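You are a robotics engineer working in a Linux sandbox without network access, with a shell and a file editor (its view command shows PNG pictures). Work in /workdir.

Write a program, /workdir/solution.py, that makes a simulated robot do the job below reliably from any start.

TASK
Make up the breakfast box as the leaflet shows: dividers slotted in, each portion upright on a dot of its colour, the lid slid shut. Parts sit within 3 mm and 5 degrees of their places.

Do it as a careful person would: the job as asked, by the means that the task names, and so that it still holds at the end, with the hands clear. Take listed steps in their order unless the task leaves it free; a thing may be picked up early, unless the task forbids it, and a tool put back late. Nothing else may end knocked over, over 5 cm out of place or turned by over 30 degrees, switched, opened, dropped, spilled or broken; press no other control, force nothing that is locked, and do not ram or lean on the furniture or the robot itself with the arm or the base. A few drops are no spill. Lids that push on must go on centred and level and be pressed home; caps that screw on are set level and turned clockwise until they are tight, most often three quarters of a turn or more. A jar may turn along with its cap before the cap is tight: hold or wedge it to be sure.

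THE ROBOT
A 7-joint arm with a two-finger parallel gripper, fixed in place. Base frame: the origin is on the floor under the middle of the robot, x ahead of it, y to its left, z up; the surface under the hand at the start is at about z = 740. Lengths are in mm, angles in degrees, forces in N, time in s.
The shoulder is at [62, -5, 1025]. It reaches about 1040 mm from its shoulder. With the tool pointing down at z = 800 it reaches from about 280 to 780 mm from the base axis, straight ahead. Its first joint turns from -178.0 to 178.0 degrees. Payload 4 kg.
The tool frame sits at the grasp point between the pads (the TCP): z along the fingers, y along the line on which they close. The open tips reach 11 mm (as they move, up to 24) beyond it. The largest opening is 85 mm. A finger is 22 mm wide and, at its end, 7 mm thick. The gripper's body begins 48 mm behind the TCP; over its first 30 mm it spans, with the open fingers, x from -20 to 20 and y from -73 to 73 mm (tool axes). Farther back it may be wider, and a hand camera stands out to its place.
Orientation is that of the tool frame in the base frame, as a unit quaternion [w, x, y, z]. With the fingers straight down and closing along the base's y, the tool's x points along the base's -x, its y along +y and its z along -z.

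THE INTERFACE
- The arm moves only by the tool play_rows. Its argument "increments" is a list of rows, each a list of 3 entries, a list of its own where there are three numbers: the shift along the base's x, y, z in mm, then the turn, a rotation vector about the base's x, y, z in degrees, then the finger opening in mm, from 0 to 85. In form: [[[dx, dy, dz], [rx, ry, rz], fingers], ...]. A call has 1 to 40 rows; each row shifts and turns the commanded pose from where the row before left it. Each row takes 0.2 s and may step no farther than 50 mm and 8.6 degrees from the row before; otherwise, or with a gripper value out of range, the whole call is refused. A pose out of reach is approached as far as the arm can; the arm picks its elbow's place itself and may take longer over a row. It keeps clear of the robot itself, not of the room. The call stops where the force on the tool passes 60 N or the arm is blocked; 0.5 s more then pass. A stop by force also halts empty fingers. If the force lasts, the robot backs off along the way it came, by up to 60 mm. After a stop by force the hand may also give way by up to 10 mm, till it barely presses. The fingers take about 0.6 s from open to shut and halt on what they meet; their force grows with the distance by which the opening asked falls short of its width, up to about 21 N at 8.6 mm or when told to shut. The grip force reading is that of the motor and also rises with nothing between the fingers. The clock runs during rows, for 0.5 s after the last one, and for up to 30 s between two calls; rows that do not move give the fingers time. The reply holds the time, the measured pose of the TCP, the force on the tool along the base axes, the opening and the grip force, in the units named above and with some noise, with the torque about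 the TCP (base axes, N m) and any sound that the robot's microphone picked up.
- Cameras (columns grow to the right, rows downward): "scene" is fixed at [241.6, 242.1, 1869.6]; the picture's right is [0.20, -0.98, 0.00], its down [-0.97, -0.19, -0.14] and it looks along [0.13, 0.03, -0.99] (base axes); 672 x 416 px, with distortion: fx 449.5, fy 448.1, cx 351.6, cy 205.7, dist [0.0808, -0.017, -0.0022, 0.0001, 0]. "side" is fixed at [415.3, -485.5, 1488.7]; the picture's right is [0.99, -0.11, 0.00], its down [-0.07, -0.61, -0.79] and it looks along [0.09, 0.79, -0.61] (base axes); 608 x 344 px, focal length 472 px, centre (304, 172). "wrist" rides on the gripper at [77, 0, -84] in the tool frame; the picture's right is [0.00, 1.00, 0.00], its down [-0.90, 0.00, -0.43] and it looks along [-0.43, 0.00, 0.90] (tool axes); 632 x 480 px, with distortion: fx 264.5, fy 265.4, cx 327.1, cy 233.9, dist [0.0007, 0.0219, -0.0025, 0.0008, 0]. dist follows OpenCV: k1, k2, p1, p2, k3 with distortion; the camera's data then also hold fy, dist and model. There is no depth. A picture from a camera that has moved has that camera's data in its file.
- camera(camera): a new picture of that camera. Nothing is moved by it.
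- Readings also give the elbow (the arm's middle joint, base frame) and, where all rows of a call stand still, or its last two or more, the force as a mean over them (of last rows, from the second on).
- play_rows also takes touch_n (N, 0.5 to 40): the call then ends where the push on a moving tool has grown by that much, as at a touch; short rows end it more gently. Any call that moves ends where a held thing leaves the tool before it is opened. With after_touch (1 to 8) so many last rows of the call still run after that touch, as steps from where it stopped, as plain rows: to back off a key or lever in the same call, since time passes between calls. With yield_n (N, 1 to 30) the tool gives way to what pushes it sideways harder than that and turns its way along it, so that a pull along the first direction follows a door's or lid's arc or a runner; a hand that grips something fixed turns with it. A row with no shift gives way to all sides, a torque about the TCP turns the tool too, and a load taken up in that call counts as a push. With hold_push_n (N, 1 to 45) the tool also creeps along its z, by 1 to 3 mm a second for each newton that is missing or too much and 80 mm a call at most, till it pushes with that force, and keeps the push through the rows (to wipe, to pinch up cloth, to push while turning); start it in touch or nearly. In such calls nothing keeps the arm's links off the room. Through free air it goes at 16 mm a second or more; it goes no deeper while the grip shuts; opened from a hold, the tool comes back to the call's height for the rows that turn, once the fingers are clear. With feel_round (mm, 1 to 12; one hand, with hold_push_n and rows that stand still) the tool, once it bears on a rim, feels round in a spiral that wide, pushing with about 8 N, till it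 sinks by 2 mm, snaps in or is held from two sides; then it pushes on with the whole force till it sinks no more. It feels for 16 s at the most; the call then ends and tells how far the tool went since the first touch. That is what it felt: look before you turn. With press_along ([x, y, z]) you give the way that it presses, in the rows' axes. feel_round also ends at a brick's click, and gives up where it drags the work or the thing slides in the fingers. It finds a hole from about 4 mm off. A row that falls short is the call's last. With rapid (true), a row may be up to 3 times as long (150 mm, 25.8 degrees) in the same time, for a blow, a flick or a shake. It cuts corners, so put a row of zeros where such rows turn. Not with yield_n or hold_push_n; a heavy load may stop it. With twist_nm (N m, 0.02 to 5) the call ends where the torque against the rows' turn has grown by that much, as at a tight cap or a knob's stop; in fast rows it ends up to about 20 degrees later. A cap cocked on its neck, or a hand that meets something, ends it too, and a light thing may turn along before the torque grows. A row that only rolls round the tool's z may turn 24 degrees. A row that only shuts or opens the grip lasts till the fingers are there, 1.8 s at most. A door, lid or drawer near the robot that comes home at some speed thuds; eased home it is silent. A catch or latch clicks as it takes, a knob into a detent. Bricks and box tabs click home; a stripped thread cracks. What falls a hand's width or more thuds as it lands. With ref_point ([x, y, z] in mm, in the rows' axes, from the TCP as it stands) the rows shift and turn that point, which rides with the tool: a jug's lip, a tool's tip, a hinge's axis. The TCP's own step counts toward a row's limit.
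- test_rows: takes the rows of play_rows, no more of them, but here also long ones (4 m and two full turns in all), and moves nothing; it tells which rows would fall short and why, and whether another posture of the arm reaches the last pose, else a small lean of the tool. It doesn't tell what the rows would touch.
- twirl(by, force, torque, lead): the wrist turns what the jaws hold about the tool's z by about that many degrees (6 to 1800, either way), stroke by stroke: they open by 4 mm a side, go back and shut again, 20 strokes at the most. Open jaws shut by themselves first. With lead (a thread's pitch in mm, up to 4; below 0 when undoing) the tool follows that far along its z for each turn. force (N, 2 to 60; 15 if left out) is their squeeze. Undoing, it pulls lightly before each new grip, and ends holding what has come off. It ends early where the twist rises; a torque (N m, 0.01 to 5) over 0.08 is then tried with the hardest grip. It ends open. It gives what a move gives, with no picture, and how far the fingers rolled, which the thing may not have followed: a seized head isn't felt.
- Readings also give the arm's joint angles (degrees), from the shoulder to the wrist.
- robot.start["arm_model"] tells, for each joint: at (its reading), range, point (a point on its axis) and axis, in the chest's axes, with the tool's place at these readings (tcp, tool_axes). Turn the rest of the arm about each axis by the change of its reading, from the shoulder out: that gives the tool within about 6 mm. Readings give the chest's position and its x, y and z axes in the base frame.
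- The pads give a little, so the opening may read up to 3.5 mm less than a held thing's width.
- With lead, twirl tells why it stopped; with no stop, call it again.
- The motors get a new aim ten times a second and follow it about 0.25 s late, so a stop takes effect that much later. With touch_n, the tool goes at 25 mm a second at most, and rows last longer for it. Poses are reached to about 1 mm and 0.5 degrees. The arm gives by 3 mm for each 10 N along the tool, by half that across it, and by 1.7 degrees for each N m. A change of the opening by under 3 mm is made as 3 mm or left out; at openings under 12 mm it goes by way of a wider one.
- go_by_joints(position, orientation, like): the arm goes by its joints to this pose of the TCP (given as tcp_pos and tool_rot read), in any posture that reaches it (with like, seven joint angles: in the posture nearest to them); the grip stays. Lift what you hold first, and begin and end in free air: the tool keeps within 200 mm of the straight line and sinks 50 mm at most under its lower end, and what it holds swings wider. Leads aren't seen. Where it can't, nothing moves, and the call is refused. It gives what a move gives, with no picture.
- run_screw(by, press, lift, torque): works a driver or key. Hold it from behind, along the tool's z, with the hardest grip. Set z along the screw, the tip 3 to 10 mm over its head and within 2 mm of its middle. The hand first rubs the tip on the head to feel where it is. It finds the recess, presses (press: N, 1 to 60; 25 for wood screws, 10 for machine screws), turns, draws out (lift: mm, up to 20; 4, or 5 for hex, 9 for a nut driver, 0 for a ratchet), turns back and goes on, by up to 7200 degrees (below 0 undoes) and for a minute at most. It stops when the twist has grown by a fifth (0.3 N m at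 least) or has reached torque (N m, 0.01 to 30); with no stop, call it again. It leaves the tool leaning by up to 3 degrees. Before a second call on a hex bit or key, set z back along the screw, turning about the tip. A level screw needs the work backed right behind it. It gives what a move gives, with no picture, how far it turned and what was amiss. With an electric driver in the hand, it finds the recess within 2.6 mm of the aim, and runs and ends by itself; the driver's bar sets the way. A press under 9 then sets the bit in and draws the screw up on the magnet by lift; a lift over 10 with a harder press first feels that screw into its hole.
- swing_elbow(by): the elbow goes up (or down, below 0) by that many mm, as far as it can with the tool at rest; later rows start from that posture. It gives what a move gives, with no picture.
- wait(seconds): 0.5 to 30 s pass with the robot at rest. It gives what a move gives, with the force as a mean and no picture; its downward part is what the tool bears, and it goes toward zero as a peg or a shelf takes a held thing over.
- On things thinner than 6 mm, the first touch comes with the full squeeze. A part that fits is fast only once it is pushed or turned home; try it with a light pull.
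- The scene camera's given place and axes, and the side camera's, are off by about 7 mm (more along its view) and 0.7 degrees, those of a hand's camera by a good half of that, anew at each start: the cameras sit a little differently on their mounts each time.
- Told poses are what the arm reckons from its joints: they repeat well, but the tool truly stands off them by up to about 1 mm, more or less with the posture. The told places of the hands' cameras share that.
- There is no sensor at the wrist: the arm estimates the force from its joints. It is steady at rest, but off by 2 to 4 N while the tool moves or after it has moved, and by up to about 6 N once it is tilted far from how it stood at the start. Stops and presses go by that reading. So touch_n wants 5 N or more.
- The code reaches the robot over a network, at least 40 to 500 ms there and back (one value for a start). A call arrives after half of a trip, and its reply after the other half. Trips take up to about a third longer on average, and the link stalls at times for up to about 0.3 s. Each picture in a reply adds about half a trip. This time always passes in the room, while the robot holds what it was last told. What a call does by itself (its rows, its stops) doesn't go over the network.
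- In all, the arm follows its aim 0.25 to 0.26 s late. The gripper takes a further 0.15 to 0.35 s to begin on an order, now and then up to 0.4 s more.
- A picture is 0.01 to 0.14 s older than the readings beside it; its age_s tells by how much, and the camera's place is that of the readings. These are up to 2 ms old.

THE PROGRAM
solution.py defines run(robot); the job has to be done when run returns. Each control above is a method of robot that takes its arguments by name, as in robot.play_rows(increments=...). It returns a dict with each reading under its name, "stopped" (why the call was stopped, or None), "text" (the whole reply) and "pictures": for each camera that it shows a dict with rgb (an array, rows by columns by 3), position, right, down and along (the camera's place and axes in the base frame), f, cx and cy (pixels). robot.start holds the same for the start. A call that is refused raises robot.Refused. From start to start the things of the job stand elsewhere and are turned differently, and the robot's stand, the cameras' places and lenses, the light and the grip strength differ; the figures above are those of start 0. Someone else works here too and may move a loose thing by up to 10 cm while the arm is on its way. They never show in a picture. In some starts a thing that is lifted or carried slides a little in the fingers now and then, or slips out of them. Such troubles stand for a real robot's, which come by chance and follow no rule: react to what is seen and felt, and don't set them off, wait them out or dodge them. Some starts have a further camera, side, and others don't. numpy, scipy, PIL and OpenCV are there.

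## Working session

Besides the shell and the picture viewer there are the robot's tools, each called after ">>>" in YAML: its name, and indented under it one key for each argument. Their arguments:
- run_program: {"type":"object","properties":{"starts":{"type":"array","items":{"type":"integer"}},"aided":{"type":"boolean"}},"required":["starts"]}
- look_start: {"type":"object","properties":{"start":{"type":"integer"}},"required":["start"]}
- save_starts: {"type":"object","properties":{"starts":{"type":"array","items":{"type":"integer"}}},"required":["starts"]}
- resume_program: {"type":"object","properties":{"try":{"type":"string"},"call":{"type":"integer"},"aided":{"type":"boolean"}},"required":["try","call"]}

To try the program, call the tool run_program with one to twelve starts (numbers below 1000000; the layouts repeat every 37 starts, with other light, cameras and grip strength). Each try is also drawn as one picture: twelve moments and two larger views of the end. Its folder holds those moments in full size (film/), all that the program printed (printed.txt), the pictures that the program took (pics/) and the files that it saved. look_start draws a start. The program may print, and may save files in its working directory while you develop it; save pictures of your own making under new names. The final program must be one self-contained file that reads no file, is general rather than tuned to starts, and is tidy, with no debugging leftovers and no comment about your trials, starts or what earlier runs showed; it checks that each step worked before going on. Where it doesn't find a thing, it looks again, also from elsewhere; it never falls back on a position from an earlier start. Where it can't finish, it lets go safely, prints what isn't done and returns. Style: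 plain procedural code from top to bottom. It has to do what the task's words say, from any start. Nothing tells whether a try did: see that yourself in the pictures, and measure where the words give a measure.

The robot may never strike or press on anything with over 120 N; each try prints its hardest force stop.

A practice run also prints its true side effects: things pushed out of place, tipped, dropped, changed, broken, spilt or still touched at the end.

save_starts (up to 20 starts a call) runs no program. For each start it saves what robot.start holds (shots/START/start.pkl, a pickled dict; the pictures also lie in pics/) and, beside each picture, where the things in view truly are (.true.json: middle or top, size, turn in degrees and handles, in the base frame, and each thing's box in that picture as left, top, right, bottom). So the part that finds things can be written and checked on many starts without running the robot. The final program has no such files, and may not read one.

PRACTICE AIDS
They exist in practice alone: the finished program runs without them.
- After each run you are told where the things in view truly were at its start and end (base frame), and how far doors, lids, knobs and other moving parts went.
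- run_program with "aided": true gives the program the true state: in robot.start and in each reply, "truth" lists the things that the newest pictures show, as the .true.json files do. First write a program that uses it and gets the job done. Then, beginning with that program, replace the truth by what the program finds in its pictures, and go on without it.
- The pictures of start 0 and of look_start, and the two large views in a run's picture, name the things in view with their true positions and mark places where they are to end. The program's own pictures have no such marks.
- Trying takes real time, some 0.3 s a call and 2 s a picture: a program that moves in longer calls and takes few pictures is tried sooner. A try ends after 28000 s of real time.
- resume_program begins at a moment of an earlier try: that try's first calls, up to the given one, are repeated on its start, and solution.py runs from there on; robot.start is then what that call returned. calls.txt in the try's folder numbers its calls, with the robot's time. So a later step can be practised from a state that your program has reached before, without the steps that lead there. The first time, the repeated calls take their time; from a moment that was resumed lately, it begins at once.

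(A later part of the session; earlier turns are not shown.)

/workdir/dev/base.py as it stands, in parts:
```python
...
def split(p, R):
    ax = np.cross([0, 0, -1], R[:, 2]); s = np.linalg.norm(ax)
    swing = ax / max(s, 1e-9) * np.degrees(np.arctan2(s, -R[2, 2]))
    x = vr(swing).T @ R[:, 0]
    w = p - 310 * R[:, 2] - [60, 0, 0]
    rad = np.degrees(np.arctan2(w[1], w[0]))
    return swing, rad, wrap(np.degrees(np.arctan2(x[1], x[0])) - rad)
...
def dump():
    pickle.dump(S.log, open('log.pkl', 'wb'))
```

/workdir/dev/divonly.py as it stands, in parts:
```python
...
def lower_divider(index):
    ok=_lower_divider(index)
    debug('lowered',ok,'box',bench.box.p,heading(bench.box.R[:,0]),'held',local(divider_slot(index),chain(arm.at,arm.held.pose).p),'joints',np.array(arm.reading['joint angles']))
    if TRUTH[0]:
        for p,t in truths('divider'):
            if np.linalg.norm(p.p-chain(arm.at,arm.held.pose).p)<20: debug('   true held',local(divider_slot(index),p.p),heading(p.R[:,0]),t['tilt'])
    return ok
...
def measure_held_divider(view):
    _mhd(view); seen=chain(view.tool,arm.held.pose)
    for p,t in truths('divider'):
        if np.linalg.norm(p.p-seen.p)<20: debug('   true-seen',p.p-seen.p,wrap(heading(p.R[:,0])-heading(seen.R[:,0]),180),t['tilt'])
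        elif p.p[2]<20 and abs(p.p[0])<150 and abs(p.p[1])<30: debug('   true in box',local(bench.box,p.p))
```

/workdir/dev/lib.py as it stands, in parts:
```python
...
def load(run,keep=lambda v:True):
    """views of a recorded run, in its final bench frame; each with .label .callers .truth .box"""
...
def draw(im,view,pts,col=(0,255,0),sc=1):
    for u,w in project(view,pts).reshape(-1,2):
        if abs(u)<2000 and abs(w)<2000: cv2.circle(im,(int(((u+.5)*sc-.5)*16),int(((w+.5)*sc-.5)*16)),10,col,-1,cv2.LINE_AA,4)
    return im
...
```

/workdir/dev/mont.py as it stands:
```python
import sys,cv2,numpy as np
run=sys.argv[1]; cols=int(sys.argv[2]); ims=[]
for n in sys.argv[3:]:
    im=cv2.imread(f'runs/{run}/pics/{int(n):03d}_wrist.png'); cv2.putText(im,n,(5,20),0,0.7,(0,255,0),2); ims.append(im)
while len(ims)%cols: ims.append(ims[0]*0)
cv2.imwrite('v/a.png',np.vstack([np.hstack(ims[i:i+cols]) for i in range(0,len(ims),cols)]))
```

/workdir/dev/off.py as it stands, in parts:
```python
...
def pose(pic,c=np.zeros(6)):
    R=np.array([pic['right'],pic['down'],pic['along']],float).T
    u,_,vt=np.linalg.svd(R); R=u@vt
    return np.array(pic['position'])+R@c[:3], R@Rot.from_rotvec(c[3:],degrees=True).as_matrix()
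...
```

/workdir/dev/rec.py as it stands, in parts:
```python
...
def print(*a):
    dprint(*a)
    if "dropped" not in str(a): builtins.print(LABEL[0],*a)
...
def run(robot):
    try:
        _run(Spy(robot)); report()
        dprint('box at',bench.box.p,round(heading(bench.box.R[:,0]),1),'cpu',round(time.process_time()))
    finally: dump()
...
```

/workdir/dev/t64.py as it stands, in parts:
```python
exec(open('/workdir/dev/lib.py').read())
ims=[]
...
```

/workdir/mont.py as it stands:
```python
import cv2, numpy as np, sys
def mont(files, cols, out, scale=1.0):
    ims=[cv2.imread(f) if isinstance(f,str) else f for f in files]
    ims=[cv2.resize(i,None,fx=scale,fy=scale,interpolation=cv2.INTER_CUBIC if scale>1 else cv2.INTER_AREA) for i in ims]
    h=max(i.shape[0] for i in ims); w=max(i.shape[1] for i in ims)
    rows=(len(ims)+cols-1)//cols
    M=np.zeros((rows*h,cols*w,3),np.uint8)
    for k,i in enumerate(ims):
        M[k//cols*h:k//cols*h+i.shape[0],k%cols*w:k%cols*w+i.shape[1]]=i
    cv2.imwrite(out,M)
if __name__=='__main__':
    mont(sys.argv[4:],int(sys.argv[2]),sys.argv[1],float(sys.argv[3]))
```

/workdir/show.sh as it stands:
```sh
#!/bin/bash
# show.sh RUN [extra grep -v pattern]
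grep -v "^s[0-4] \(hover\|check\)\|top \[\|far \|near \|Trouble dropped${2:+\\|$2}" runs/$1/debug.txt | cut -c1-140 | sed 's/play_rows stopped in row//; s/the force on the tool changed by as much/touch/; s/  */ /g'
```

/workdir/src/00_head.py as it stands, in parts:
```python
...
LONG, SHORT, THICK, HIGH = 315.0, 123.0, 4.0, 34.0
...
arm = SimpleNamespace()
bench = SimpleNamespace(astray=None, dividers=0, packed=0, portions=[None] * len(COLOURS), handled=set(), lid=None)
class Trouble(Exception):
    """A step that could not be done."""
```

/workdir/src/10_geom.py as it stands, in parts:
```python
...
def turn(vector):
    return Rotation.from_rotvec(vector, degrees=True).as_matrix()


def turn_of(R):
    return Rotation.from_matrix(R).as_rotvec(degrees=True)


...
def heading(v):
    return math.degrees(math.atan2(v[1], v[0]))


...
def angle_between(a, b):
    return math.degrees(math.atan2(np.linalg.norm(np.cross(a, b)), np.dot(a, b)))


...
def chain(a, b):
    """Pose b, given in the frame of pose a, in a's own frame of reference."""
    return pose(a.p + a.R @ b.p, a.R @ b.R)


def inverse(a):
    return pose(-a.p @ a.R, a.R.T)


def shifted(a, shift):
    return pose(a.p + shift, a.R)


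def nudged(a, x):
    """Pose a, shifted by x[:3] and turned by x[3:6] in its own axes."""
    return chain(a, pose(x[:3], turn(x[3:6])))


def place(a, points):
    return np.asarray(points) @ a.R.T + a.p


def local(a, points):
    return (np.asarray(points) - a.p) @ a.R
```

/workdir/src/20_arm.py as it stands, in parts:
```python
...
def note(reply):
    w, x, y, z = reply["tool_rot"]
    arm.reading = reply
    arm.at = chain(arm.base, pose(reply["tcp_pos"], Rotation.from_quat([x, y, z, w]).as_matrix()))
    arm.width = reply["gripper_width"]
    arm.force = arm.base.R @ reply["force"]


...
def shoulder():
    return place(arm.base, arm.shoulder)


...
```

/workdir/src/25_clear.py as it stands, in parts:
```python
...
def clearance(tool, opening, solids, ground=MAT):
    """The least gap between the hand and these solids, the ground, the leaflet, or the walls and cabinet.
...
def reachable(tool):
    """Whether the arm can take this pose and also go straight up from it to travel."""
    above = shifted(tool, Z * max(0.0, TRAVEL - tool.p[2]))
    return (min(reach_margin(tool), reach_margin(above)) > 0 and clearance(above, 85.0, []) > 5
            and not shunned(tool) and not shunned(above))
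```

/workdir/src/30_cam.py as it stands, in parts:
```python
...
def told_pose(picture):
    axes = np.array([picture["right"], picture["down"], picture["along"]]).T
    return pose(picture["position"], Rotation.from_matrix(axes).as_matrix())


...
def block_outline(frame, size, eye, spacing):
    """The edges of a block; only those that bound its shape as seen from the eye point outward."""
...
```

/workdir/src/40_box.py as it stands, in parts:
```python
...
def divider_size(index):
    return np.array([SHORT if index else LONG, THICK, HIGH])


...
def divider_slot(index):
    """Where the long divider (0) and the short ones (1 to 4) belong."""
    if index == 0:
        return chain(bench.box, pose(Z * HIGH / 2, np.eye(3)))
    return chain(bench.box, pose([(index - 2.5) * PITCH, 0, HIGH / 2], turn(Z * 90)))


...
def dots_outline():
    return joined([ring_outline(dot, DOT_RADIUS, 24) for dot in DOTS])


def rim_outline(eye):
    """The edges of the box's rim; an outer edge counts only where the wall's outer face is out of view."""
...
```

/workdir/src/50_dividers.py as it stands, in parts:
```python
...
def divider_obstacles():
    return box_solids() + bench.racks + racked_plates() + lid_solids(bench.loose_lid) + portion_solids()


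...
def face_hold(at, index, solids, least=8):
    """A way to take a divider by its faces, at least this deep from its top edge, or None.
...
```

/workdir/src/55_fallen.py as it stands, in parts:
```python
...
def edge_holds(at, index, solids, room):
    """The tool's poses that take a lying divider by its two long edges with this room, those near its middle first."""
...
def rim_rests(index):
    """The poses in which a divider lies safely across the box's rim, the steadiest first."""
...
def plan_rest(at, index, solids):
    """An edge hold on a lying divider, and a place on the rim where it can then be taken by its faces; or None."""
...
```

```bash
cd /workdir && for s in 1002 1003; do ./show.sh 053_start$s; done; cat runs/052_start1002/pics/207_wrist.json; cat dev/lib.py dev/mkresume.py
```

```text
s0 true-seen [-0.1 -0.1 -0. ] -0.04 0
s0 lowered True box [ 0.1 -0. 0.6] -0.05 held [ 0.3 -0. -2.1] joints [ 71.4 55.4 25.9 67.9 -24.3 61.8 -89. ]
s0 true held [ 0.1 -0.4 -1.7] 0.04 0
s1 true in box [-0.1 0. 15.5]
s1 true-seen [-0.8 1.2 -0.5] 0.52 0
s1 lowered True box [-0. -0.1 0.2] -0.0 held [ 0.1 0.6 -1. ] joints [ 68.3 56.6 0.3 62.4 -0.4 60.9 -22.8]
s1 true held [ 1.7 0.7 -1.3] 90.04 0
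s2 true in box [-0.3 -0.5 15.5]
s2 true-seen [-0.4 1.4 -0.6] 0.43 0
s2 true in box [-96.5 0.5 15.5]
s2 lowered True box [-0.1 0.8 0.2] -0.24 held [-0.5 0.1 -1. ] joints [ 63.2 53.6 1. 69.1 -0.8 57.3 -17. ]
s2 true held [ 0.1 0.2 -1.2] 90.04 0
s3 true in box [ 0.3 0. 15.5]
s3 true-seen [ 0. 0.3 -0.3] 0.54 0
s3 true in box [-32.2 -0.2 15.5]
s3 true in box [-96.6 0.2 15.5]
s3 lowered True box [0.1 1.3 0.2] -0.29 held [ 0. 0.2 -0.6] joints [ 56.6 51.8 0. 73.1 -0.2 55.2 -11.6]
s3 true held [ 0.6 0.1 -1.2] 90.04 0
s4 true in box [ 0.1 -0.6 15.7]
s4 true-seen [-1.2 -1. -0.8] 0.03 0
s4 true in box [32. 0.2 15.7]
s4 true in box [-31.7 -0.1 15.7]
s4 true in box [-96.7 -0.3 15.7]
s4 lowered True box [ 0.1 1.4 -0. ] -0.22 held [ 0.6 -0.3 -0.2] joints [49.8 47.3 -1.6 83.6 2.4 43.9 -8. ]
s4 true held [ 0.1 -0.3 -1. ] 90.04 0
The breakfast box is made up.
box [0. 1.2 0. ] -0.5 stra 265.8,-7.7; marm 365.1,-121.0; plum 275.3,-188.3; nut 344.3,-20.7; bisc 106.6,1.3; gree 366.7,12.4 TILT 90; gro
box at [ 0.1 1.3 -0.1] -0.3 cpu 33
s0 true-seen [1.5 0. 0.5] -0.02 0
s0 lowered True box [ 0. -0.3 0.4] -0.0 held [-0.9 0.3 -0.9] joints [ 56.5 59. 16.9 57.2 -15.9 65.7 -85.9]
s0 true held [ 1.2 0.2 -0.2] -0.0 0
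s1 true in box [ 1. 0.3 16.8]
s1 true-seen [ 0.5 -0.7 0.7] 0.31 0
s1 lowered True box [ 0.3 -0. 0.1] 0.0 held [ 0.7 0. -1.1] joints [ 56.4 59.1 -4.5 57.3 4.3 63.6 -15.5]
s1 true held [ 0.7 -0. 0.1] 90.0 0
s2 true in box [ 1.2 -0.5 17.2]
s2 true-seen [ 0.1 -0.5 1.3] 0.2 0
s2 true in box [-95.7 -0. 17.2]
s2 lowered True box [0.2 0.5 0.1] -0.18 held [ 0.3 -0.1 -1.3] joints [50.8 57.7 -4.2 60.6 3.9 62. -9.8]
s2 true held [-0.7 -0.6 0. ] 90.0 0
s3 true in box [ 1.1 -0.5 17. ]
s3 true-seen [ 0.4 -0.3 0.6] 0.47 0
s3 true in box [-32.1 0.1 17. ]
s3 true in box [-95.7 -0.2 17. ]
s3 lowered True box [ 0.3 0.7 -0. ] -0.21 held [ 0.4 0.1 -0.7] joints [44.2 56.9 -5.6 62.3 5.2 60.9 -4.6]
s3 true held [-0.7 -0. 0.2] 90.0 0
s4 true in box [ 1.1 -0.9 17.1]
s4 true-seen [ 0.7 -0.9 0.6] 0.12 0
s4 true in box [32.2 -0.8 17.1]
s4 true in box [-32.2 -0.3 17.1]
s4 true in box [-95.8 -0.5 17.1]
s4 lowered True box [0.1 0.7 0. ] -0.21 held [-0.3 -0.7 -1.2] joints [38.2 56.8 -6.2 62.8 6.1 60.6 0.3]
s4 true held [-1.1 -0.6 0.2] 90.0 0
The breakfast box is made up.
box [0.5 0.1 0. ] -0.4 stra 374.6,-14.1 TILT 90; marm 210.5,-29.9; plum 112.6,33.4; nut 302.5,-36.2; bisc 226.6,-188.9; gree 385.6,-185.5; 
box at [ 0.3 0.7 -0.1] -0.2 cpu 33
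{"position": [487.1, 475.0, 962.8], "right": [0.3405, -0.9402, -0.0017], "down": [-0.8804, -0.3195, 0.3503], "along": [-0.33, -0.1178, -0.9366], "f": 264.5, "cx": 327.1, "cy": 233.9, "fy": 265.4, "dist": [0.0007, 0.0219, -0.0025, 0.0008, 0], "model": "radial", "age_s": 0.022}import glob, sys, pickle, json, os
sys.path.append('/workdir'); from mont import mont
for f in sorted(glob.glob('/workdir/src/*.py')): exec(compile(open(f).read(), f, 'exec'))
np.set_printoptions(precision=2, suppress=True, linewidth=170)
def shot(s):
    d=pickle.load(open(f'/workdir/shots/{s}/start.pkl','rb'))
    start_arm(SimpleNamespace(start=d))
    things=json.load(open(f'/workdir/shots/{s}/pics/000_scene.true.json'))['things']
    ld=things[0]; A=turn(Z*ld['yaw'])
    return d, things, pose(np.array(ld['centre'])*[1,1,0]+A@[0,98,755],A)
def bgr(a): return np.clip(a,0,255).astype(np.uint8)[:,:,::-1].copy()
def load(run,keep=lambda v:True):
    """views of a recorded run, in its final bench frame; each with .label .callers .truth .box"""
    folder=glob.glob(f'/workdir/runs/{run}*')[0]; d=pickle.load(open(folder+'/views.pkl','rb'))
    files=sorted((f for f in glob.glob(folder+'/pics/*.png') if not os.path.basename(f).startswith('000_')),key=lambda f:int(os.path.basename(f).split('_')[0]))
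    arm.shunned=[]; vars(arm).update(d["arm"]); vars(bench).update(d['bench'])
    out=[]
    for l in d['views']:
        v=SimpleNamespace(maps=None,**l); 
        if 'rgb' in l: v.rgb=cv2.imdecode(np.frombuffer(l['rgb'],np.uint8),1).astype(np.float32)
        else:
            v.file=f"{folder}/pics/000_{l['n']}.png" if isinstance(l['n'],str) else files[l['n']]
            v.rgb=cv2.imread(v.file)[:,:,::-1].astype(np.float32) if keep(v) else None
        out.append(aimed(v,arm.camera_error))
    return out
def true_pose(t): return chain(arm.base,pose(t['centre'],turn(Z*t['yaw'])))
def draw(im,view,pts,col=(0,255,0),sc=1):
    for u,w in project(view,pts).reshape(-1,2):
        if abs(u)<2000 and abs(w)<2000: cv2.circle(im,(int(((u+.5)*sc-.5)*16),int(((w+.5)*sc-.5)*16)),10,col,-1,cv2.LINE_AA,4)
    return im
RUNS=('009_start17','009_start6')+tuple('010_start'+r for r in ('31','23','15','34','33','7','19','26'))
NAMES={'stra':'red','marm':'orange','plum':'purple','nut ':'brown','bisc':'yellow','gree':'green','grou':'black','crea':'white','suga':'pink'}
def true_portions(truth):
    out=[]
    for t in truth:
        if t['name'][:4] in NAMES:
            P=true_pose(t); a=Z
            if t['tilt']>60: a=P.R[:,1]*np.sign(P.R[0,1])
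            elif t['tilt']>5: a=turn(Y*t['tilt'])@Z
            out.append((NAMES[t['name'][:4]],P.p,a,t['size'][0]/2,t['size'][2],t['tilt']))
    return out
def white_gain(V):
    b=bench.box; bench.box=pose(np.zeros(3),np.eye(3)); balance_colours([v for v in V if v.label[:3]=='cal']); bench.box=b; return arm.gain
def debug(*a,**k): print(*[round(float(x),2) if isinstance(x,(float,np.floating)) else x for x in a])
def debug_truth(i): pass
def debug_held(*a): pass
def debug_lag(*a): pass
def debug_astray(*a): pass
"""python3 dev/mkresume.py RUN TIME: writes dev/_state.py with the program's state at that robot time"""
import sys,pickle,glob,base64
run,t=sys.argv[1],float(sys.argv[2])
d=pickle.load(open(glob.glob(f'/workdir/runs/{run}*')[0]+'/views.pkl','rb'))
v=[v for v in d['views'] if v['time']<=t][-1]
a={k:d['arm'][k] for k in ('base','shoulder','camera_error','gain','mount')}; a['mounts']=[a['mount']]*30; a['held']=v['held']
b=dict(d['bench'],astray=None,racked=[],box=v['box'],portions=v['portions'],packed=v['packed'],dividers=v['dividers'],lid=v['lid'])
open('/workdir/dev/_state.py','w').write(f'''
import base64
def restore(robot,held=False):
    robot.start.setdefault('pictures',{{}})
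    a,b=pickle.loads(base64.b64decode({base64.b64encode(pickle.dumps((a,b)))!r}))
    vars(arm).update(a); arm.shunned=[]; vars(bench).update(b); arm.robot=Spy(robot); note(robot.start); arm.aim=arm.at; arm.opening=arm.width
    if not held: arm.held=None
    else: arm.opening=max(0.0,arm.width-10)
''')
print(v['label'],v['callers'],v['time'],v['held'] and v['held'].name)
```

>>> save_starts:
  starts: [1002,1003,1004,1009]

```text
shots/1002: start.pkl, pics/000_scene.true.json, pics/000_wrist.true.json, pics/000_side.true.json
shots/1003: start.pkl, pics/000_scene.true.json, pics/000_wrist.true.json, pics/000_side.true.json
shots/1004: start.pkl, pics/000_scene.true.json, pics/000_wrist.true.json, pics/000_side.true.json
shots/1009: start.pkl, pics/000_scene.true.json, pics/000_wrist.true.json, pics/000_side.true.json
```

```bash
cd /workdir && cat > dev/replay.py <<'EOF'
"""feeds the pictures of a clean run to the program, with an ideal arm"""
exec(open('/workdir/dev/lib.py').read())
class End(BaseException): pass
class Replay:
    class Refused(Exception): pass
    def __init__(s,run,last=10**6):
        s.folder=f'/workdir/runs/{run}'; s.last=last
        s.start=pickle.load(open(f"/workdir/shots/{run.split('start')[1]}/start.pkl",'rb'))
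        for k in list(s.start['pictures']): s.start['pictures'][k]=s.pic(f'{s.folder}/pics/000_{k}.png')
        s.files=sorted((f for f in glob.glob(s.folder+'/pics/*.png') if not os.path.basename(f).startswith('000_')),key=lambda f:int(os.path.basename(f).split('_')[0]))
        w,x,y,z=s.start['tool_rot']; s.at=pose(s.start['tcp_pos'],Rotation.from_quat([x,y,z,w]).as_matrix()); s.g=85.; s.n=0
        s.mount=chain(inverse(s.at),told_pose(s.start['pictures']['wrist']))
    def pic(s,f): return dict(json.load(open(f[:-3]+'json')),rgb=cv2.imread(f)[:,:,::-1])
    def reply(s,**k):
        x,y,z,w=Rotation.from_matrix(s.at.R).as_quat()
        return {'tcp_pos':s.at.p,'tool_rot':[w,x,y,z],'gripper_width':s.g,'force':np.zeros(3),'stopped':None,'joint angles':[0,0,0,0,0,50,0],'elbow':[0,0,5000],'time':s.n,**k}
    def play_rows(s,increments,**k):
        for d,t,g in increments: s.at=pose(s.at.p+d,turn(t)@s.at.R)
        fr=sys._getframe(1)
        while fr:
            if fr.f_code.co_name=='grasp': s.g=fr.f_locals['width']; return s.reply()
            fr=fr.f_back
        if not arm.held: s.g=g
        return s.reply()
    def wait(s,**k):
        if sys._getframe(2).f_code.co_name=='look':
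            now=chain(told_pose(s.pic(s.files[0])),inverse(s.mount))
            if np.linalg.norm(now.p-s.at.p)>6: print('   diverged',s.files[0][-13:],(now.p-s.at.p)@arm.base.R.T); arm.aim=chain(arm.base,now)
            s.at=now
        return s.reply()
    def swing_elbow(s,**k): return s.reply()
    def camera(s,camera):
        f=s.files.pop(0); s.n=int(os.path.basename(f).split('_')[0])
        if s.n>s.last: raise End
        return s.reply(pictures={camera:s.pic(f)})
VIEWS={}
_make_view=make_view
def make_view(p,h):
    v=VIEWS[arm.robot.n]=_make_view(p,h); return v
def debug(*a,**k): print(arm.robot.n,*[round(float(x),2) if isinstance(x,(float,np.floating)) else x for x in a])
def debug_held(view,seen,share):
    was=chain(view.tool,arm.held.pose); debug('held',share,(seen.p-was.p)@view.tool.R,turn_of(seen.R@was.R.T)@view.tool.R)
def replay(run,last):
    try: globals()['run'](Replay(run,last))
    except End: pass
def view_n(n): return _make_view(arm.robot.pic(f'{arm.robot.folder}/pics/{n:03d}_wrist.png'),True)
EOF
cat > dev/t70.py <<'EOF'
exec(open('/workdir/dev/replay.py').read())
_tb=track_box
def track_box(v=None): _tb(v); debug('box',bench.box.p,heading(bench.box.R[:,0]))
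replay('052_start1002',207)
print(arm.camera_error)
for n in (216,223,232,240,249,256,265,273,282):
    arm.robot.n=n; v=view_n(n); h=arm.held.pose
    try: measure_held_divider(v); track_box(v); print('    rel',local(divider_slot(4),chain(v.tool,arm.held.pose).p))
    except BaseException as e: print(e)
EOF
python3 dev/t70.py
```

```text
Traceback (most recent call last):
  File "/workdir/dev/t70.py", line 1, in <module>
    exec(open('/workdir/dev/replay.py').read())
    ~~~~^^^^^^^^^^^^^^^^^^^^^^^^^^^^^^^^^^^^^^^
  File "<string>", line 2, in <module>
  File "<string>", line 2, in <module>
  File "/workdir/dev/mont.py", line 2, in <module>
    run=sys.argv[1]; cols=int(sys.argv[2]); ims=[]
        ~~~~~~~~^^^
IndexError: list index out of range
```

```bash
cd /workdir && mv dev/mont.py dev/pm.py && rm -rf dev/__pycache__ && python3 dev/t70.py
```

```text
73 hover 0.72 [ 0.   -1.14  0.01]
83 held 0.84 [-0.    0.41 -0.06] [0.   0.07 0.02]
83 box [-0.08 -0.01  0.5 ] -0.06
95 box [ 0.26 -0.03  0.55] -0.05
95 check 0.82 [-0.    0.06 -0.44]
106 hover 0.77 [-1.03 -0.41 -0.07]
115 held 0.69 [0.44 0.37 0.01] [0.   0.2  0.12]
115 box [0.   0.3  0.14] -0.04
127 box [-0.09  0.26  0.29] -0.01
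127 check 0.74 [ 0.    0.29 -0.41]
137 hover 0.81 [-1.03 -0.59 -0.06]
146 held 0.72 [-0.28  0.43 -0.03] [-0.    0.14  0.07]
146 box [-0.04  0.4   0.24] -0.04
158 box [-0.4   0.97  0.35] -0.23
158 check 0.76 [ 0.   -0.17 -0.48]
168 hover 0.83 [-0.99 -0.44 -0.07]
177 held 0.84 [ 0.7  0.4 -0. ] [0.   0.25 0.14]
177 box [-0.11  0.88  0.1 ] -0.18
188 box [-0.05  0.92  0.22] -0.22
188 check 0.75 [-0.   -0.06 -0.5 ]
198 hover 0.67 [ 0.15 -0.55  0.07]
207 held 0.74 [1.33 0.45 0.06] [0.   0.02 0.05]
207 box [0.15 0.92 0.07] -0.24
   diverged 216_wrist.png [-8.99  1.02 -7.8 ]
[-1.23 -0.92 -7.76 -0.44  0.29 -0.11]Traceback (most recent call last):
  File "/workdir/dev/t70.py", line 7, in <module>
    arm.robot.n=n; v=view_n(n); h=arm.held.pose
                                  ^^^^^^^^^^^^^
AttributeError: 'NoneType' object has no attribute 'pose'
```

```bash
cd /workdir && cat > dev/t70.py <<'EOF'
exec(open('/workdir/dev/replay.py').read())
_tb=track_box
def track_box(v=None):
    _tb(v); debug('box',bench.box.p,heading(bench.box.R[:,0]))
    if arm.robot.n==207: raise End
_d=debug
def debug(*a):
    if arm.robot.n>=177:_d(*a)
replay('052_start1002',207)
ims=[]
for n in (177,207,216,223,232,240,249,256,265,273,282):
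    arm.robot.n=n+0.1; v=view_n(n); h=arm.held.pose
    try:
        measure_held_divider(v); track_box(v); print('    rel',local(divider_slot(4),chain(v.tool,arm.held.pose).p),arm.held.pose.p,turn_of(arm.held.pose.R),'tool',v.tool.p,v.tool.R[:,2])
    except BaseException as e: print(e)
    if n in (207,223):
        im=cv2.resize(bgr(v.rgb),None,fx=3,fy=3,interpolation=cv2.INTER_CUBIC)
        o=block_outline(chain(v.tool,arm.held.pose),divider_size(1),v.camera.p,4.0); draw(im,v,o[0][o[2].any(axis=1)],sc=3)
        draw(im,v,place(bench.box,rim_outline(v.camera.p)[0]),(0,0,255),3); draw(im,v,place(bench.box,dots_outline()[0]),(0,0,255),3)
        for i in (0,3,4): draw(im,v,block_outline(divider_slot(i),divider_size(i),v.camera.p,4.0)[0],(255,255,0),3)
        ims.append(im[100:1200,550:1500])
cv2.imwrite('v/a.png',np.hstack(ims))
EOF
python3 dev/t70.py
```

```text
177 held 0.84 [ 0.7  0.4 -0. ] [0.   0.25 0.14]
177 box [-0.11  0.88  0.1 ] -0.18
188 box [-0.05  0.92  0.22] -0.22
188 check 0.75 [-0.   -0.06 -0.5 ]
198 hover 0.67 [ 0.15 -0.55  0.07]
207 held 0.74 [1.33 0.45 0.06] [0.   0.02 0.05]
207 box [0.15 0.92 0.07] -0.24
177.1 held 0.78 [-1.27  0.03 -0.15] [-0.01  0.03  0.13]
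177.1 box [-0.12  0.88  0.07] -0.18
    rel [ 0.91 64.37 73.75] [17.    0.49 24.98] [179.83   0.29   7.78] tool [ 38.18 -14.   115.77] [-0.  0. -1.]
207.1 held 0.74 [ 1.3  -0.03  0.05] [ 0.    0.02 -0.06]
207.1 box [0.16 0.92 0.02] -0.24
    rel [ 2.08 -1.06 76.22] [18.3   0.45 25.03] [179.83   0.2    7.75] tool [ 88.15 -15.7  116.58] [ 0.04  0.08 -1.  ]
216.1 held 0.7 [ 0.42 -0.01 -0.02] [-0.    0.03  0.04]
216.1 box [ 0.52 -1.29  0.13] -0.61
    rel [ 2.8   0.4  75.69] [18.72  0.44 25.01] [179.83   0.26   7.7 ] tool [ 86.86 -18.15 116.1 ] [ 0.04  0.08 -1.  ]
223.1 held 0.69 [ 1.09 -0.11  0.06] [ 0.01  0.   -0.1 ]
223.1 box [ 0.2  -1.31 -0.01] -0.62
    rel [ 1.68 -0.71 74.99] [19.81  0.33 25.07] [-179.83   -0.11   -7.7 ] tool [ 87.32 -20.48 115.15] [ 0.04  0.08 -1.  ]
232.1 held 0.76 [-1.31  0.13 -0.16] [-0.    0.03  0.07]
232.1 box [ 1.   -3.86 -0.03] -1.36
    rel [ 2.09  1.12 74.99] [18.5   0.46 24.91] [179.84   0.21   7.65] tool [ 86.83 -22.45 115.23] [ 0.03  0.08 -1.  ]
240.1 held 0.7 [ 0.11 -0.07 -0.03] [ 0.    0.02 -0.02]
240.1 box [ 1.03 -4.08  0.05] -1.39
    rel [-1.17  1.13 74.97] [18.61  0.39 24.88] [179.84   0.18   7.61] tool [ 86.55 -26.01 115.22] [ 0.03  0.08 -1.  ]
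249.1 held 0.67 [-0.24 -0.   -0.06] [ 0.    0.02 -0.03]
249.1 box [ 2.21 -7.78  0.19] -2.6
    rel [ 2.42  4.2  75.24] [18.37  0.38 24.81] [-179.84   -0.13   -7.58] tool [ 85.02 -27.82 115.61] [ 0.03  0.08 -1.  ]
256.1 held 0.76 [ 0.51  0.   -0.  ] [-0.    0.02  0.01]
256.1 box [ 2.15 -7.79  0.1 ] -2.6
    rel [-2.32  1.82 74.28] [18.88  0.39 24.81] [179.84   0.15   7.55] tool [ 86.31 -32.88 114.48] [ 0.03  0.08 -1.  ]
265.1 held 0.72 [-0.08 -0.   -0.05] [-0.    0.02  0.01]
265.1 box [  3.83 -12.29   0.07] -3.99
    rel [ 2.03  4.85 74.83] [18.81  0.38 24.76] [179.84   0.16   7.52] tool [ 85.32 -34.89 115.15] [ 0.02  0.07 -1.  ]
273.1 held 0.73 [ 2.1  -0.01  0.15] [ 0.   -0.01 -0.01]
273.1 box [  3.56 -12.17   0.34] -3.9
    rel [-2.3  -0.03 74.61] [20.91  0.37 24.91] [179.84   0.15   7.53] tool [107.3  -42.41 115.07] [-0.04  0.07 -1.  ]
282.1 held 0.4 [ 1.19 -0.48  0.09] [-0.01  0.    0.06]
the divider is not seen in the hand
```

View /workdir/v/a.png

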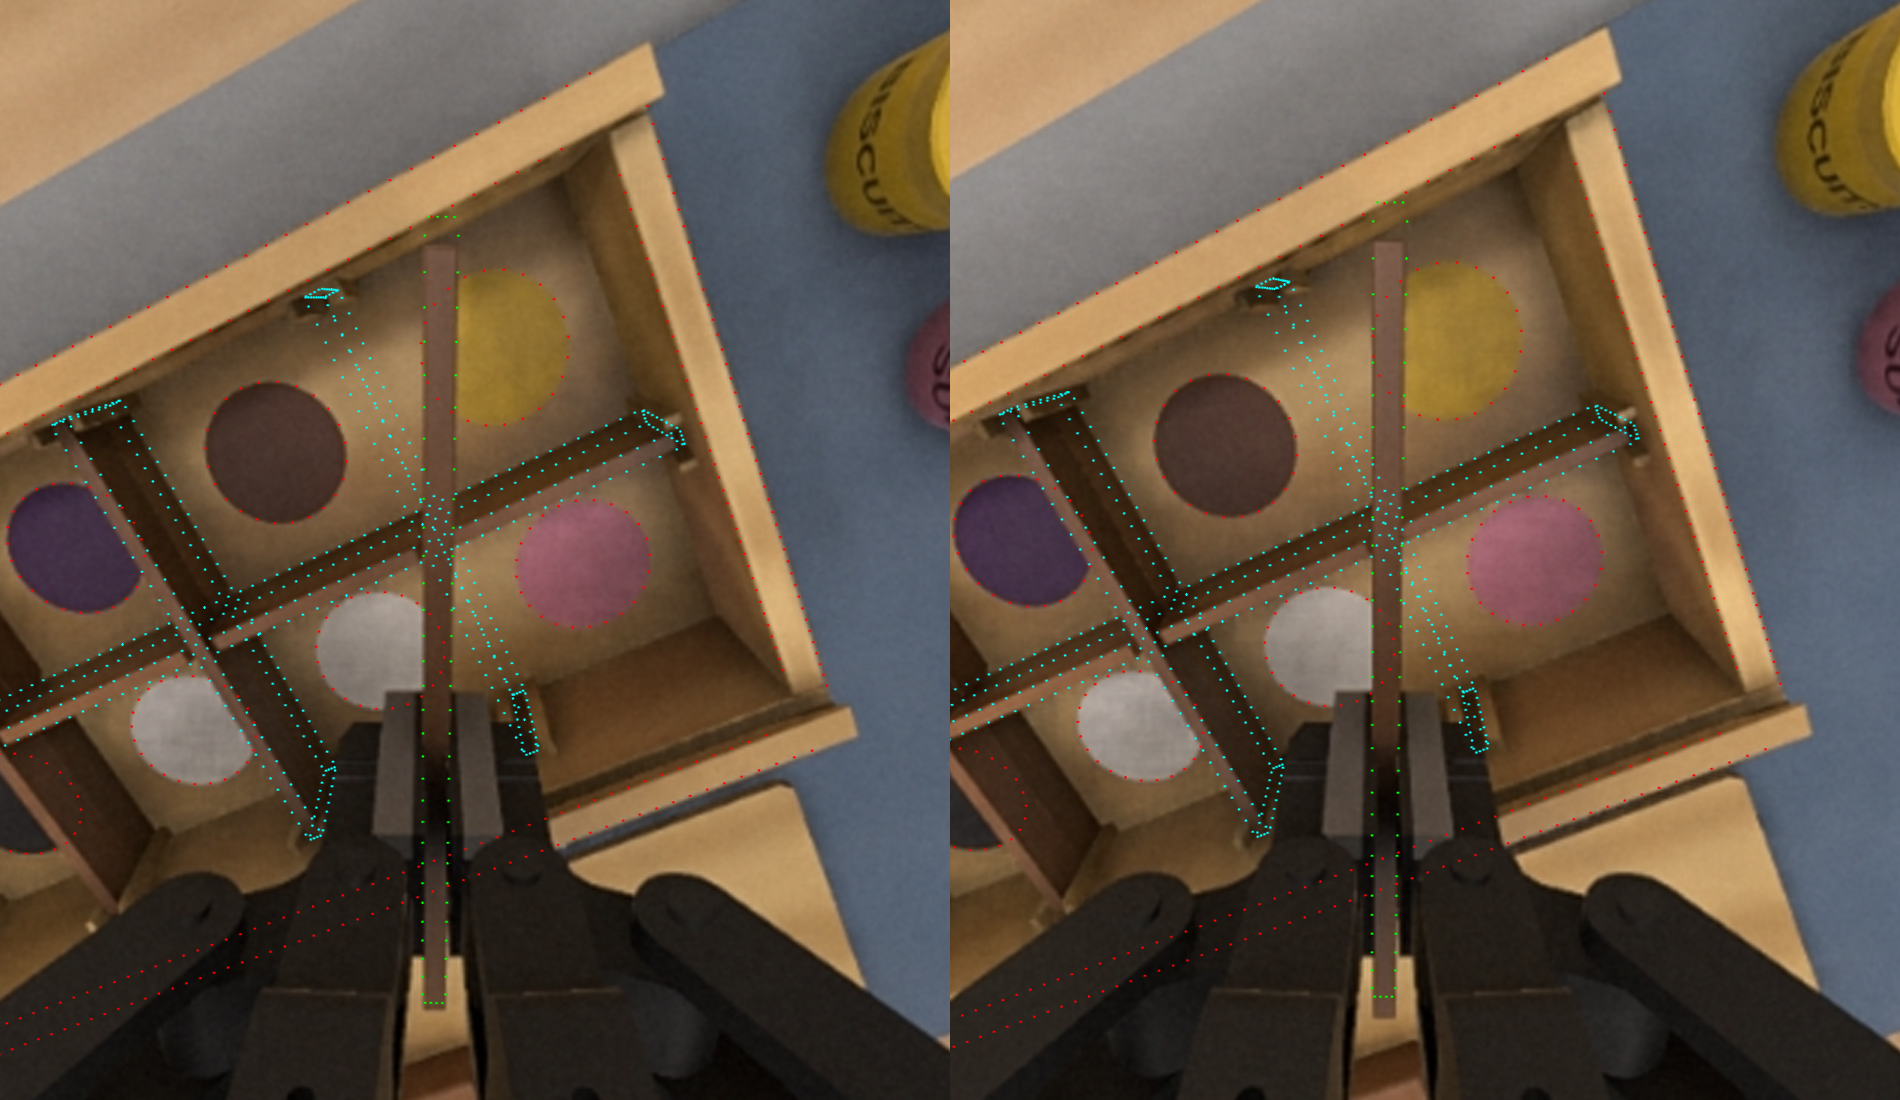

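```bash
cd /workdir && ls runs/052_start1004/pics | grep png | tr '\n' ' ' | sed 's/_wrist.png//g' | cut -c1-500; awk 'NR>160 && NR<215' runs/052_start1004/calls.txt | tr '\n' ';' | sed 's/ s play_rows//g'
```

```text
000_scene.png 000_side.png 000 004 008 011 015 020 023 028 031 035 038 042 045 049 052 056 059 063 066 070 080 092 095 099 102 112 123 127 130 133 143 154 157 161 164 173 184 188 191 194 206 210 213 216 219 222 226 229 232 246 249 252 255 258 262 265 268 271 284 287 291 294 297 300 303 306 310 315 319 322 325 328 331 334 337 341 346 350 353 356 359 362 365 368 371 377 380 383 386 389 392 395 399 402 407 411 414 417 420 423 426 429 432 438 441 444 447 450 453 456 459 463 468 471 474 477 480 484 4
161 251.0;162 252.0 s wait;163 252.1 s camera;164 254.7;165 255.8 s wait;166 255.8 s camera;167 257.8;168 259.1;169 261.4;170 262.8;171 265.1;172 267.3;173 268.1;174 269.9;175 272.2;176 273.3 s wait;177 273.3 s camera;178 277.2;179 278.2 s wait;180 278.3 s camera;181 279.9;182 280.9 s wait;183 281.0 s camera;184 282.4;185 283.5 s wait;186 283.5 s camera;187 285.1;188 286.2 s wait;189 286.3 s camera;190 290.1;191 291.2 s wait;192 291.3 s camera;193 293.0;194 294.1 s wait;195 294.2 s camera;196 295.9;197 297.0 s wait;198 297.1 s camera;199 299.0;200 300.1 s wait;201 300.1 s camera;202 318.9;203 320.0;204 322.9;205 324.0 s wait;206 324.8;207 326.8;208 327.5;209 329.7;210 331.7;211 334.8;212 335.9 s wait;213 335.9 s camera;214 339.3;
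```

```bash
cd /workdir && python3 dev/pm.py 052_start1004 3 222 229 262 268 300 306; cat > dev/t71.py <<'EOF'
exec(open('/workdir/dev/replay.py').read())
_tbf=take_by_faces
def take_by_faces(at,index,hold):
    _tbf(at,index,hold)
    if arm.robot.n==194: arm.held=None; raise Trouble('slipped')
_d=debug
def debug(*a):
    if arm.robot.n>=194:_d(*a)
_push=push
def push(tool,shift): debug('push',tool.p,shift,'lean',angle_between(tool.R[:,2],-Z)); return _push(tool,shift)
def debug_astray(at): debug('astray',at.p,at.R[:,2],'rack',bench.racks[1].pose.p,heading(bench.racks[1].pose.R[:,0]))
replay('052_start1004',345)
pickle.dump((vars(bench),{k:v for k,v in vars(arm).items() if k not in('robot','reading')}),open('/tmp/s1004.pkl','wb'))
EOF
python3 dev/t71.py
```

```text
194 hover 0.82 [-0.05 -0.74  0.04]
Trouble: slipped
219 far [-256.61  -55.16    9.92] 1.03
232 near [-255.82  -54.68   10.2 ] 1.26
232 fit [-256.21  -55.11    9.73] 0.72 rise -0.0 [4.83 0.09]
232 rack 0.48 [ 5.46 -0.4   0.01]
232 rack 0.61 [-6.28 -0.32 -0.02]
232 astray [-256.21  -55.11    9.73] [-0.99  0.14 -0.  ] rack [-296.57  -72.52    0.98] 90.02
232 push [-296.54 -136.32   18.09] [-0.01 28.    0.  ] lean 30.0
232 touch -1.98 [0. 0. 0.]
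258 far [-256.78  -33.87   10.15] 1.35
   diverged 262_wrist.png [-3.85  6.68  6.13]
   diverged 268_wrist.png [-4.04  6.4   6.07]
   diverged 271_wrist.png [  8.72 -11.24  11.61]
271 near [-256.09  -33.01    9.14] 1.33
271 fit [-255.9   -34.04    9.7 ] 0.77 rise 0.0 [0.1 4.8]
271 rack 0.33 [ 1.83 -0.19  0.  ]
271 rack 0.52 [ 0.07 -5.16 -0.  ]
271 astray [-255.9   -34.04    9.7 ] [-0.98  0.18 -0.  ] rack [-296.5   -49.68    0.98] 89.72
271 push [-263.07 -119.42   18.09] [1.41 7.87 0.  ] lean 30.0
271 touch -2.0 [0. 0. 0.]
297 far [-255.16  -27.78   10.92] 1.34
310 near [-255.39  -26.86   10.08] 1.27
310 fit [-255.27  -26.43    9.55] 0.81 rise -0.0 [4.82 0.07]
310 rack 0.11 [0. 0. 0.]
310 rack 0.66 [0.05 1.45 0.  ]
310 astray [-255.27  -26.43    9.55] [-0.99  0.16 -0.  ] rack [-296.46  -48.22    0.98] 90.32
Trouble: the fallen divider cannot be taken
328 far [-256.17  -27.67   10.14] 1.35
341 near [-255.76  -27.39   10.56] 1.27
341 fit [-255.35  -26.37    9.44] 0.76 rise 0.0 [0.08 4.89]
341 rack 0.0 [0. 0. 0.]
341 rack 0.6 [-0.12 -0.09 -0.  ]
341 astray [-255.35  -26.37    9.44] [-0.99  0.16 -0.  ] rack [-296.57  -48.31    0.98] 90.36
Trouble: the fallen divider cannot be taken
```

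View /workdir/v/a.png

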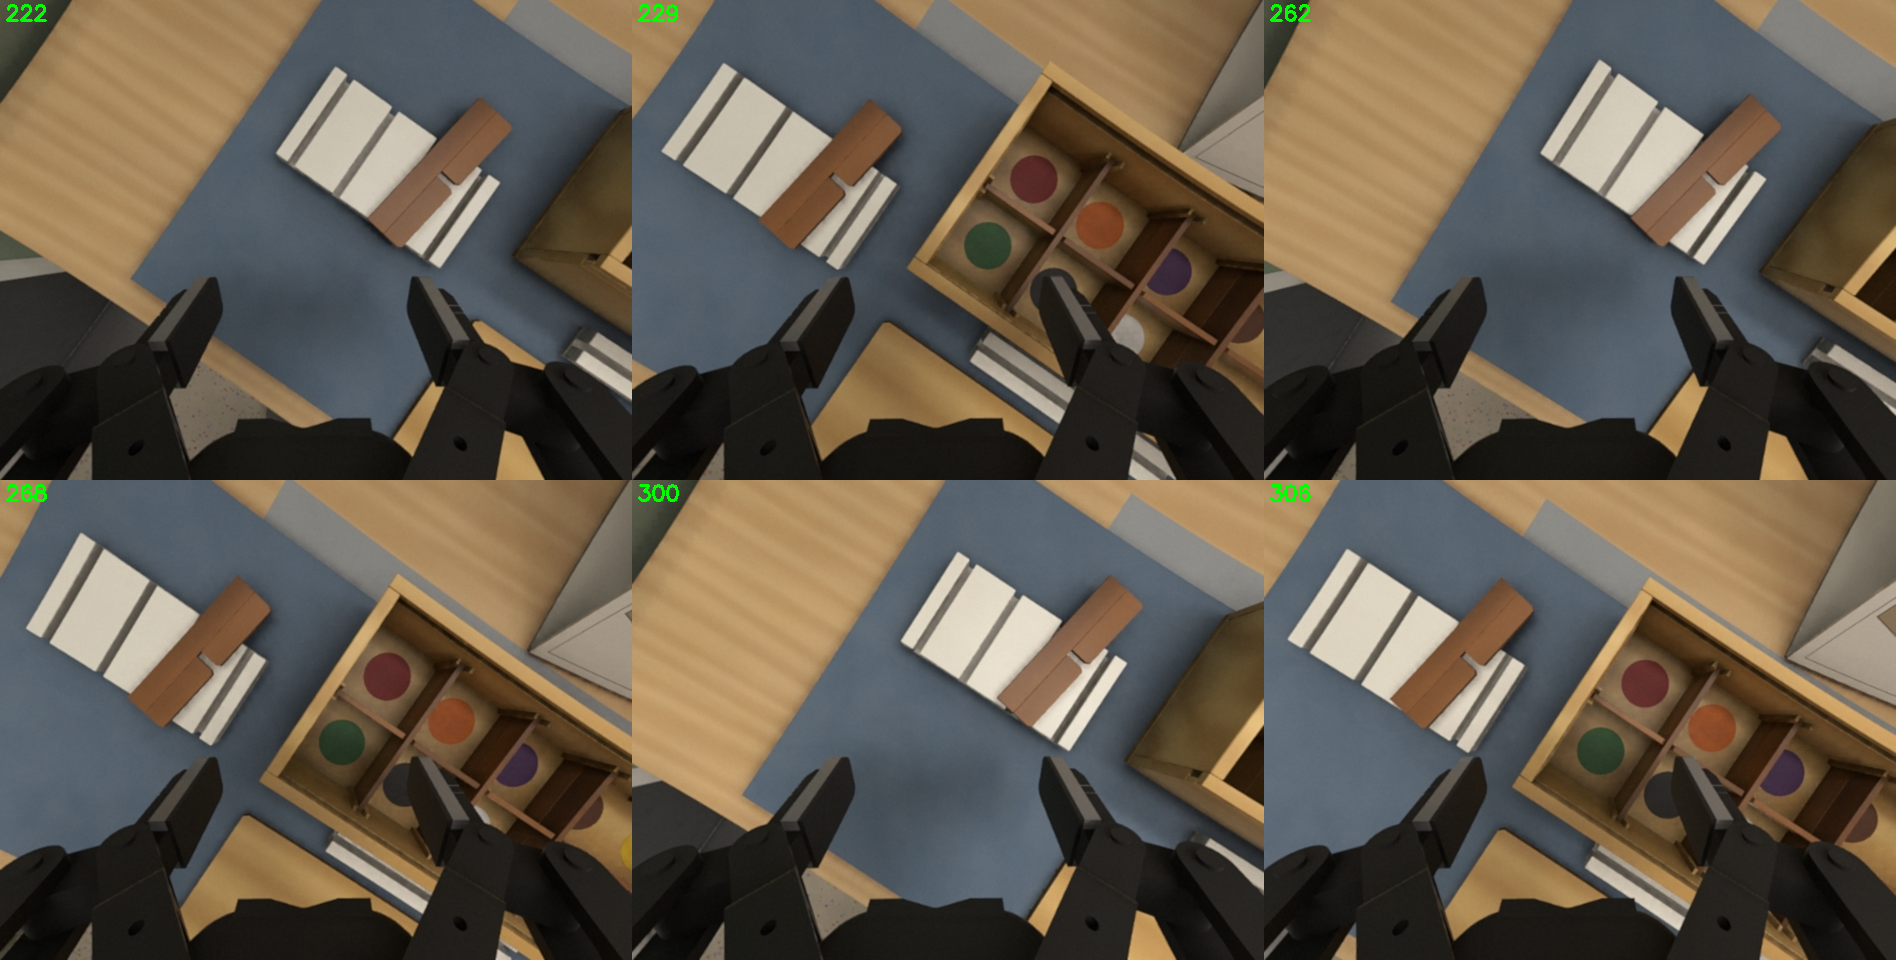

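```bash
cd /workdir && cat > dev/t72.py <<'EOF'
exec(open('/workdir/dev/lib.py').read())
b,a=pickle.load(open('/tmp/s1004.pkl','rb')); vars(bench).update(b); vars(arm).update(a)
at=bench.astray; S=divider_obstacles(); print(shoulder(),arm.shunned)
for room in (2.5,0.5):
    T=list(edge_holds(at,4,S,room)); print(room,len(T),[(t.p.round(),round(angle_between(t.R[:,2],-Z))) for t in T[:6]])
print(plan_rest(at,4,S))
R=rim_rests(4); print(len(R))
tools=T[:6]
n=0
for rest in R:
    if rest.R[2, 1] * at.R[2, 1] < 0: rest = nudged(rest, [0, 0, 0, 0, 0, 180])
    puts = [chain(rest, chain(inverse(at), tool)) for tool in tools]
    f=sum(reachable(p) and clearance(shifted(p, Z * 5), HIGH + 8, S) > 0 for p in puts); h=face_hold(rest,4,S,9)
    if h: print(rest.p,round(heading(rest.R[:,2])),f,[bool(face_hold(shifted(rest, shift), 4, S, 9)) for shift in (4 * X, -4 * X, 4 * Y, -4 * Y)]); n+=1
    if n>25: break
EOF
time python3 dev/t72.py
```

```text
[ 151.13 -641.29  269.54] []
2.5 25 [(array([-257.,  -34.,   32.]), 20), (array([-257.,  -39.,   32.]), 10), (array([-258.,  -43.,   32.]), 20), (array([-257.,  -39.,   32.]), 10), (array([-255.,  -25.,   32.]), 20), (array([-259.,  -48.,   32.]), 10)]
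0.5 25 [(array([-257.,  -34.,   32.]), 20), (array([-257.,  -39.,   32.]), 10), (array([-258.,  -43.,   32.]), 20), (array([-257.,  -39.,   32.]), 10), (array([-255.,  -25.,   32.]), 20), (array([-259.,  -48.,   32.]), 10)]
None
16
[-134.19  -37.63   63.95] 45 0 [True, True, True, True]
[-142.16   26.38   63.95] -30 0 [True, True, True, True]
[-142.15   34.38   63.95] -30 0 [True, True, True, True]
[-142.19  -37.62   63.95] 30 0 [True, True, True, True]
[-142.18  -29.62   63.95] 30 0 [True, True, True, True]
real	0m12.350s
user	0m12.322s
sys	0m0.120s
```

```bash
cd /workdir && cat > dev/t73.py <<'EOF'
exec(open('/workdir/dev/replay.py').read())
_tb=track_box
def track_box(v=None):
    _tb(v); debug('box',bench.box.p,heading(bench.box.R[:,0]))
replay(sys.argv[1],int(sys.argv[2]))
EOF
(python3 dev/t73.py 052_start1003 290 > /tmp/a.txt &  python3 dev/t73.py 052_start1009 235 > /tmp/b.txt; wait); head -60 /tmp/a.txt; echo; head -40 /tmp/b.txt
```

```text
76 hover 0.66 [ 0.   -0.37  0.01]
86 held 0.79 [ 0.01 -0.15  0.04] [-0.   -0.05  0.15]
86 box [ 0.06 -0.26  0.57] 0.01
98 box [ 0.07 -0.16  0.61] 0.01
98 check 0.84 [-0.    0.47 -0.66]
108 hover 0.45 [-0.06  0.08  0.06]
Trouble: the divider is no longer where it was
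114 box [-0.1   0.4   0.64] 0.02
128 far [-227.54  -73.98   12.98] 0.28
142 near [-227.36  -72.04   14.1 ] 0.35
142 fit [-227.22  -73.8    14.28] 0.91 rise 90.0 [0.  0.2]
142 rack 0.53 [ 3.13 -0.81 -0.01]
142 rack 0.6 [-6.24  0.78 -0.03]
146 hover 0.45 [-0.26 -0.24  0.05]
Trouble: the divider is no longer where it was
151 box [-0.22  0.15  0.49] 0.01
165 far [-227.45  -72.54   12.97] 0.31
178 near [-227.28  -75.2    14.36] 0.36
178 fit [-227.15  -73.78   14.51] 0.92 rise 90.0 [0.   0.26]
178 rack 0.57 [1.13 0.06 0.  ]
178 rack 0.58 [0.11 0.05 0.  ]
182 hover 0.45 [-0.4  -0.13  0.02]
Trouble: the divider is no longer where it was
187 box [-0.25  0.19  0.77] -0.0
200 far [-227.67  -72.92   12.82] 0.32
213 near [-227.51  -71.8    14.92] 0.35
213 fit [-227.21  -73.7    14.47] 0.9 rise 90.0 [0.   0.24]
213 rack 0.55 [-0.95 -0.05 -0.  ]
213 rack 0.58 [-0.16  0.01 -0.  ]
217 hover 0.46 [0.5  0.29 0.01]
217 levelled [  0.13  -0.5  -24.  ] [0. 0. 0.]
   diverged 230_wrist.png [ 0.12 -0.62 22.91]
230 held 0.45 [-0.2  -0.26  0.01] [-0.   -0.   -0.03]
230 box [-0.13 -0.42 -0.06] -0.01
241 box [-0.16 -0.38  0.23] 0.03
241 check 0.78 [ 0.    0.41 -0.48]
250 hover 0.47 [-0.07 -0.03  0.03]
259 held 0.74 [ 0.4  -0.13  0.01] [-0.    0.    0.04]
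259 box [-0.16 -0.3   0.24] 0.01
270 box [-0.13 -0.17  0.37] 0.02
270 check 0.69 [ 0.    0.47 -0.4 ]
280 hover 0.51 [-0.54 -0.1  -0.03]
288 held 0.76 [ 0.11 -0.19  0.02] [-0.   -0.02  0.11]
288 box [-0.04  0.12  0.17] 0.03

72 hover 0.7 [-0.   -0.16 -0.01]
82 held 0.81 [-0.   -0.11 -0.03] [-0.    0.04  0.02]
82 box [0.04 0.16 0.43] -0.06
94 box [0.02 0.25 0.52] -0.03
94 check 0.94 [-0.    0.45 -0.09]
104 hover 0.5 [-0.49  0.1   0.05]
114 held 0.82 [-0.22 -0.17 -0.01] [-0.    0.01  0.14]
114 box [0.3  0.02 0.12] 0.01
125 box [-0.06 -0.1   0.39] -0.02
125 check 0.79 [ 0.    0.05 -0.29]
136 hover 0.72 [-0.48 -0.09  0.08]
145 held 0.73 [-1.37 -0.16  0.07] [-0.   -0.03 -0.04]
145 box [0.   0.02 0.28] -0.03
   diverged 154_wrist.png [ 7.18  1.4  -8.44]
157 box [ 0.3  -5.02  0.03] -8.63
157 check 0.14 [ 0.    0.59 -0.58]
Trouble: the divider is not seen in its slots
   diverged 165_wrist.png [-40.51  64.81 -85.87]
165 box [ 0.35 -5.08  0.39] -8.61
   diverged 176_wrist.png [ 85.73  99.12 -61.99]
   diverged 180_wrist.png [-299.89    5.77   27.58]
   diverged 183_wrist.png [-385.64  -59.77    3.57]
   diverged 186_wrist.png [-270.64 -122.1   -78.94]
186 far [-31.76  -0.48  20.83] 0.28
   diverged 195_wrist.png [127.87  60.7   -1.11]
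   diverged 206_wrist.png [33.62 95.04  0.95]
   diverged 209_wrist.png [-380.04 -121.29   95.34]
   diverged 213_wrist.png [-249.06 -166.97   77.69]
213 near [-31.71  -0.68  17.96] 0.47
213 fit [-31.26  -0.74  16.96] 0.87 rise -90.0 [0. 0.]
213 rack 0.92 [ 7.27 -3.4  -0.  ]
213 rack 0.76 [-6.16 -0.18 -0.02]
   diverged 216_wrist.png [-319.31  -72.12   -3.13]
216 hover 0.0 [0. 0. 0.]
Trouble: the divider is no longer where it was
   diverged 225_wrist.png [ 72.84  47.11 -97.13]
225 box [ 0.16 -4.85  0.2 ] -8.67
   diverged 236_wrist.png [210.95  81.3  -61.27]
```

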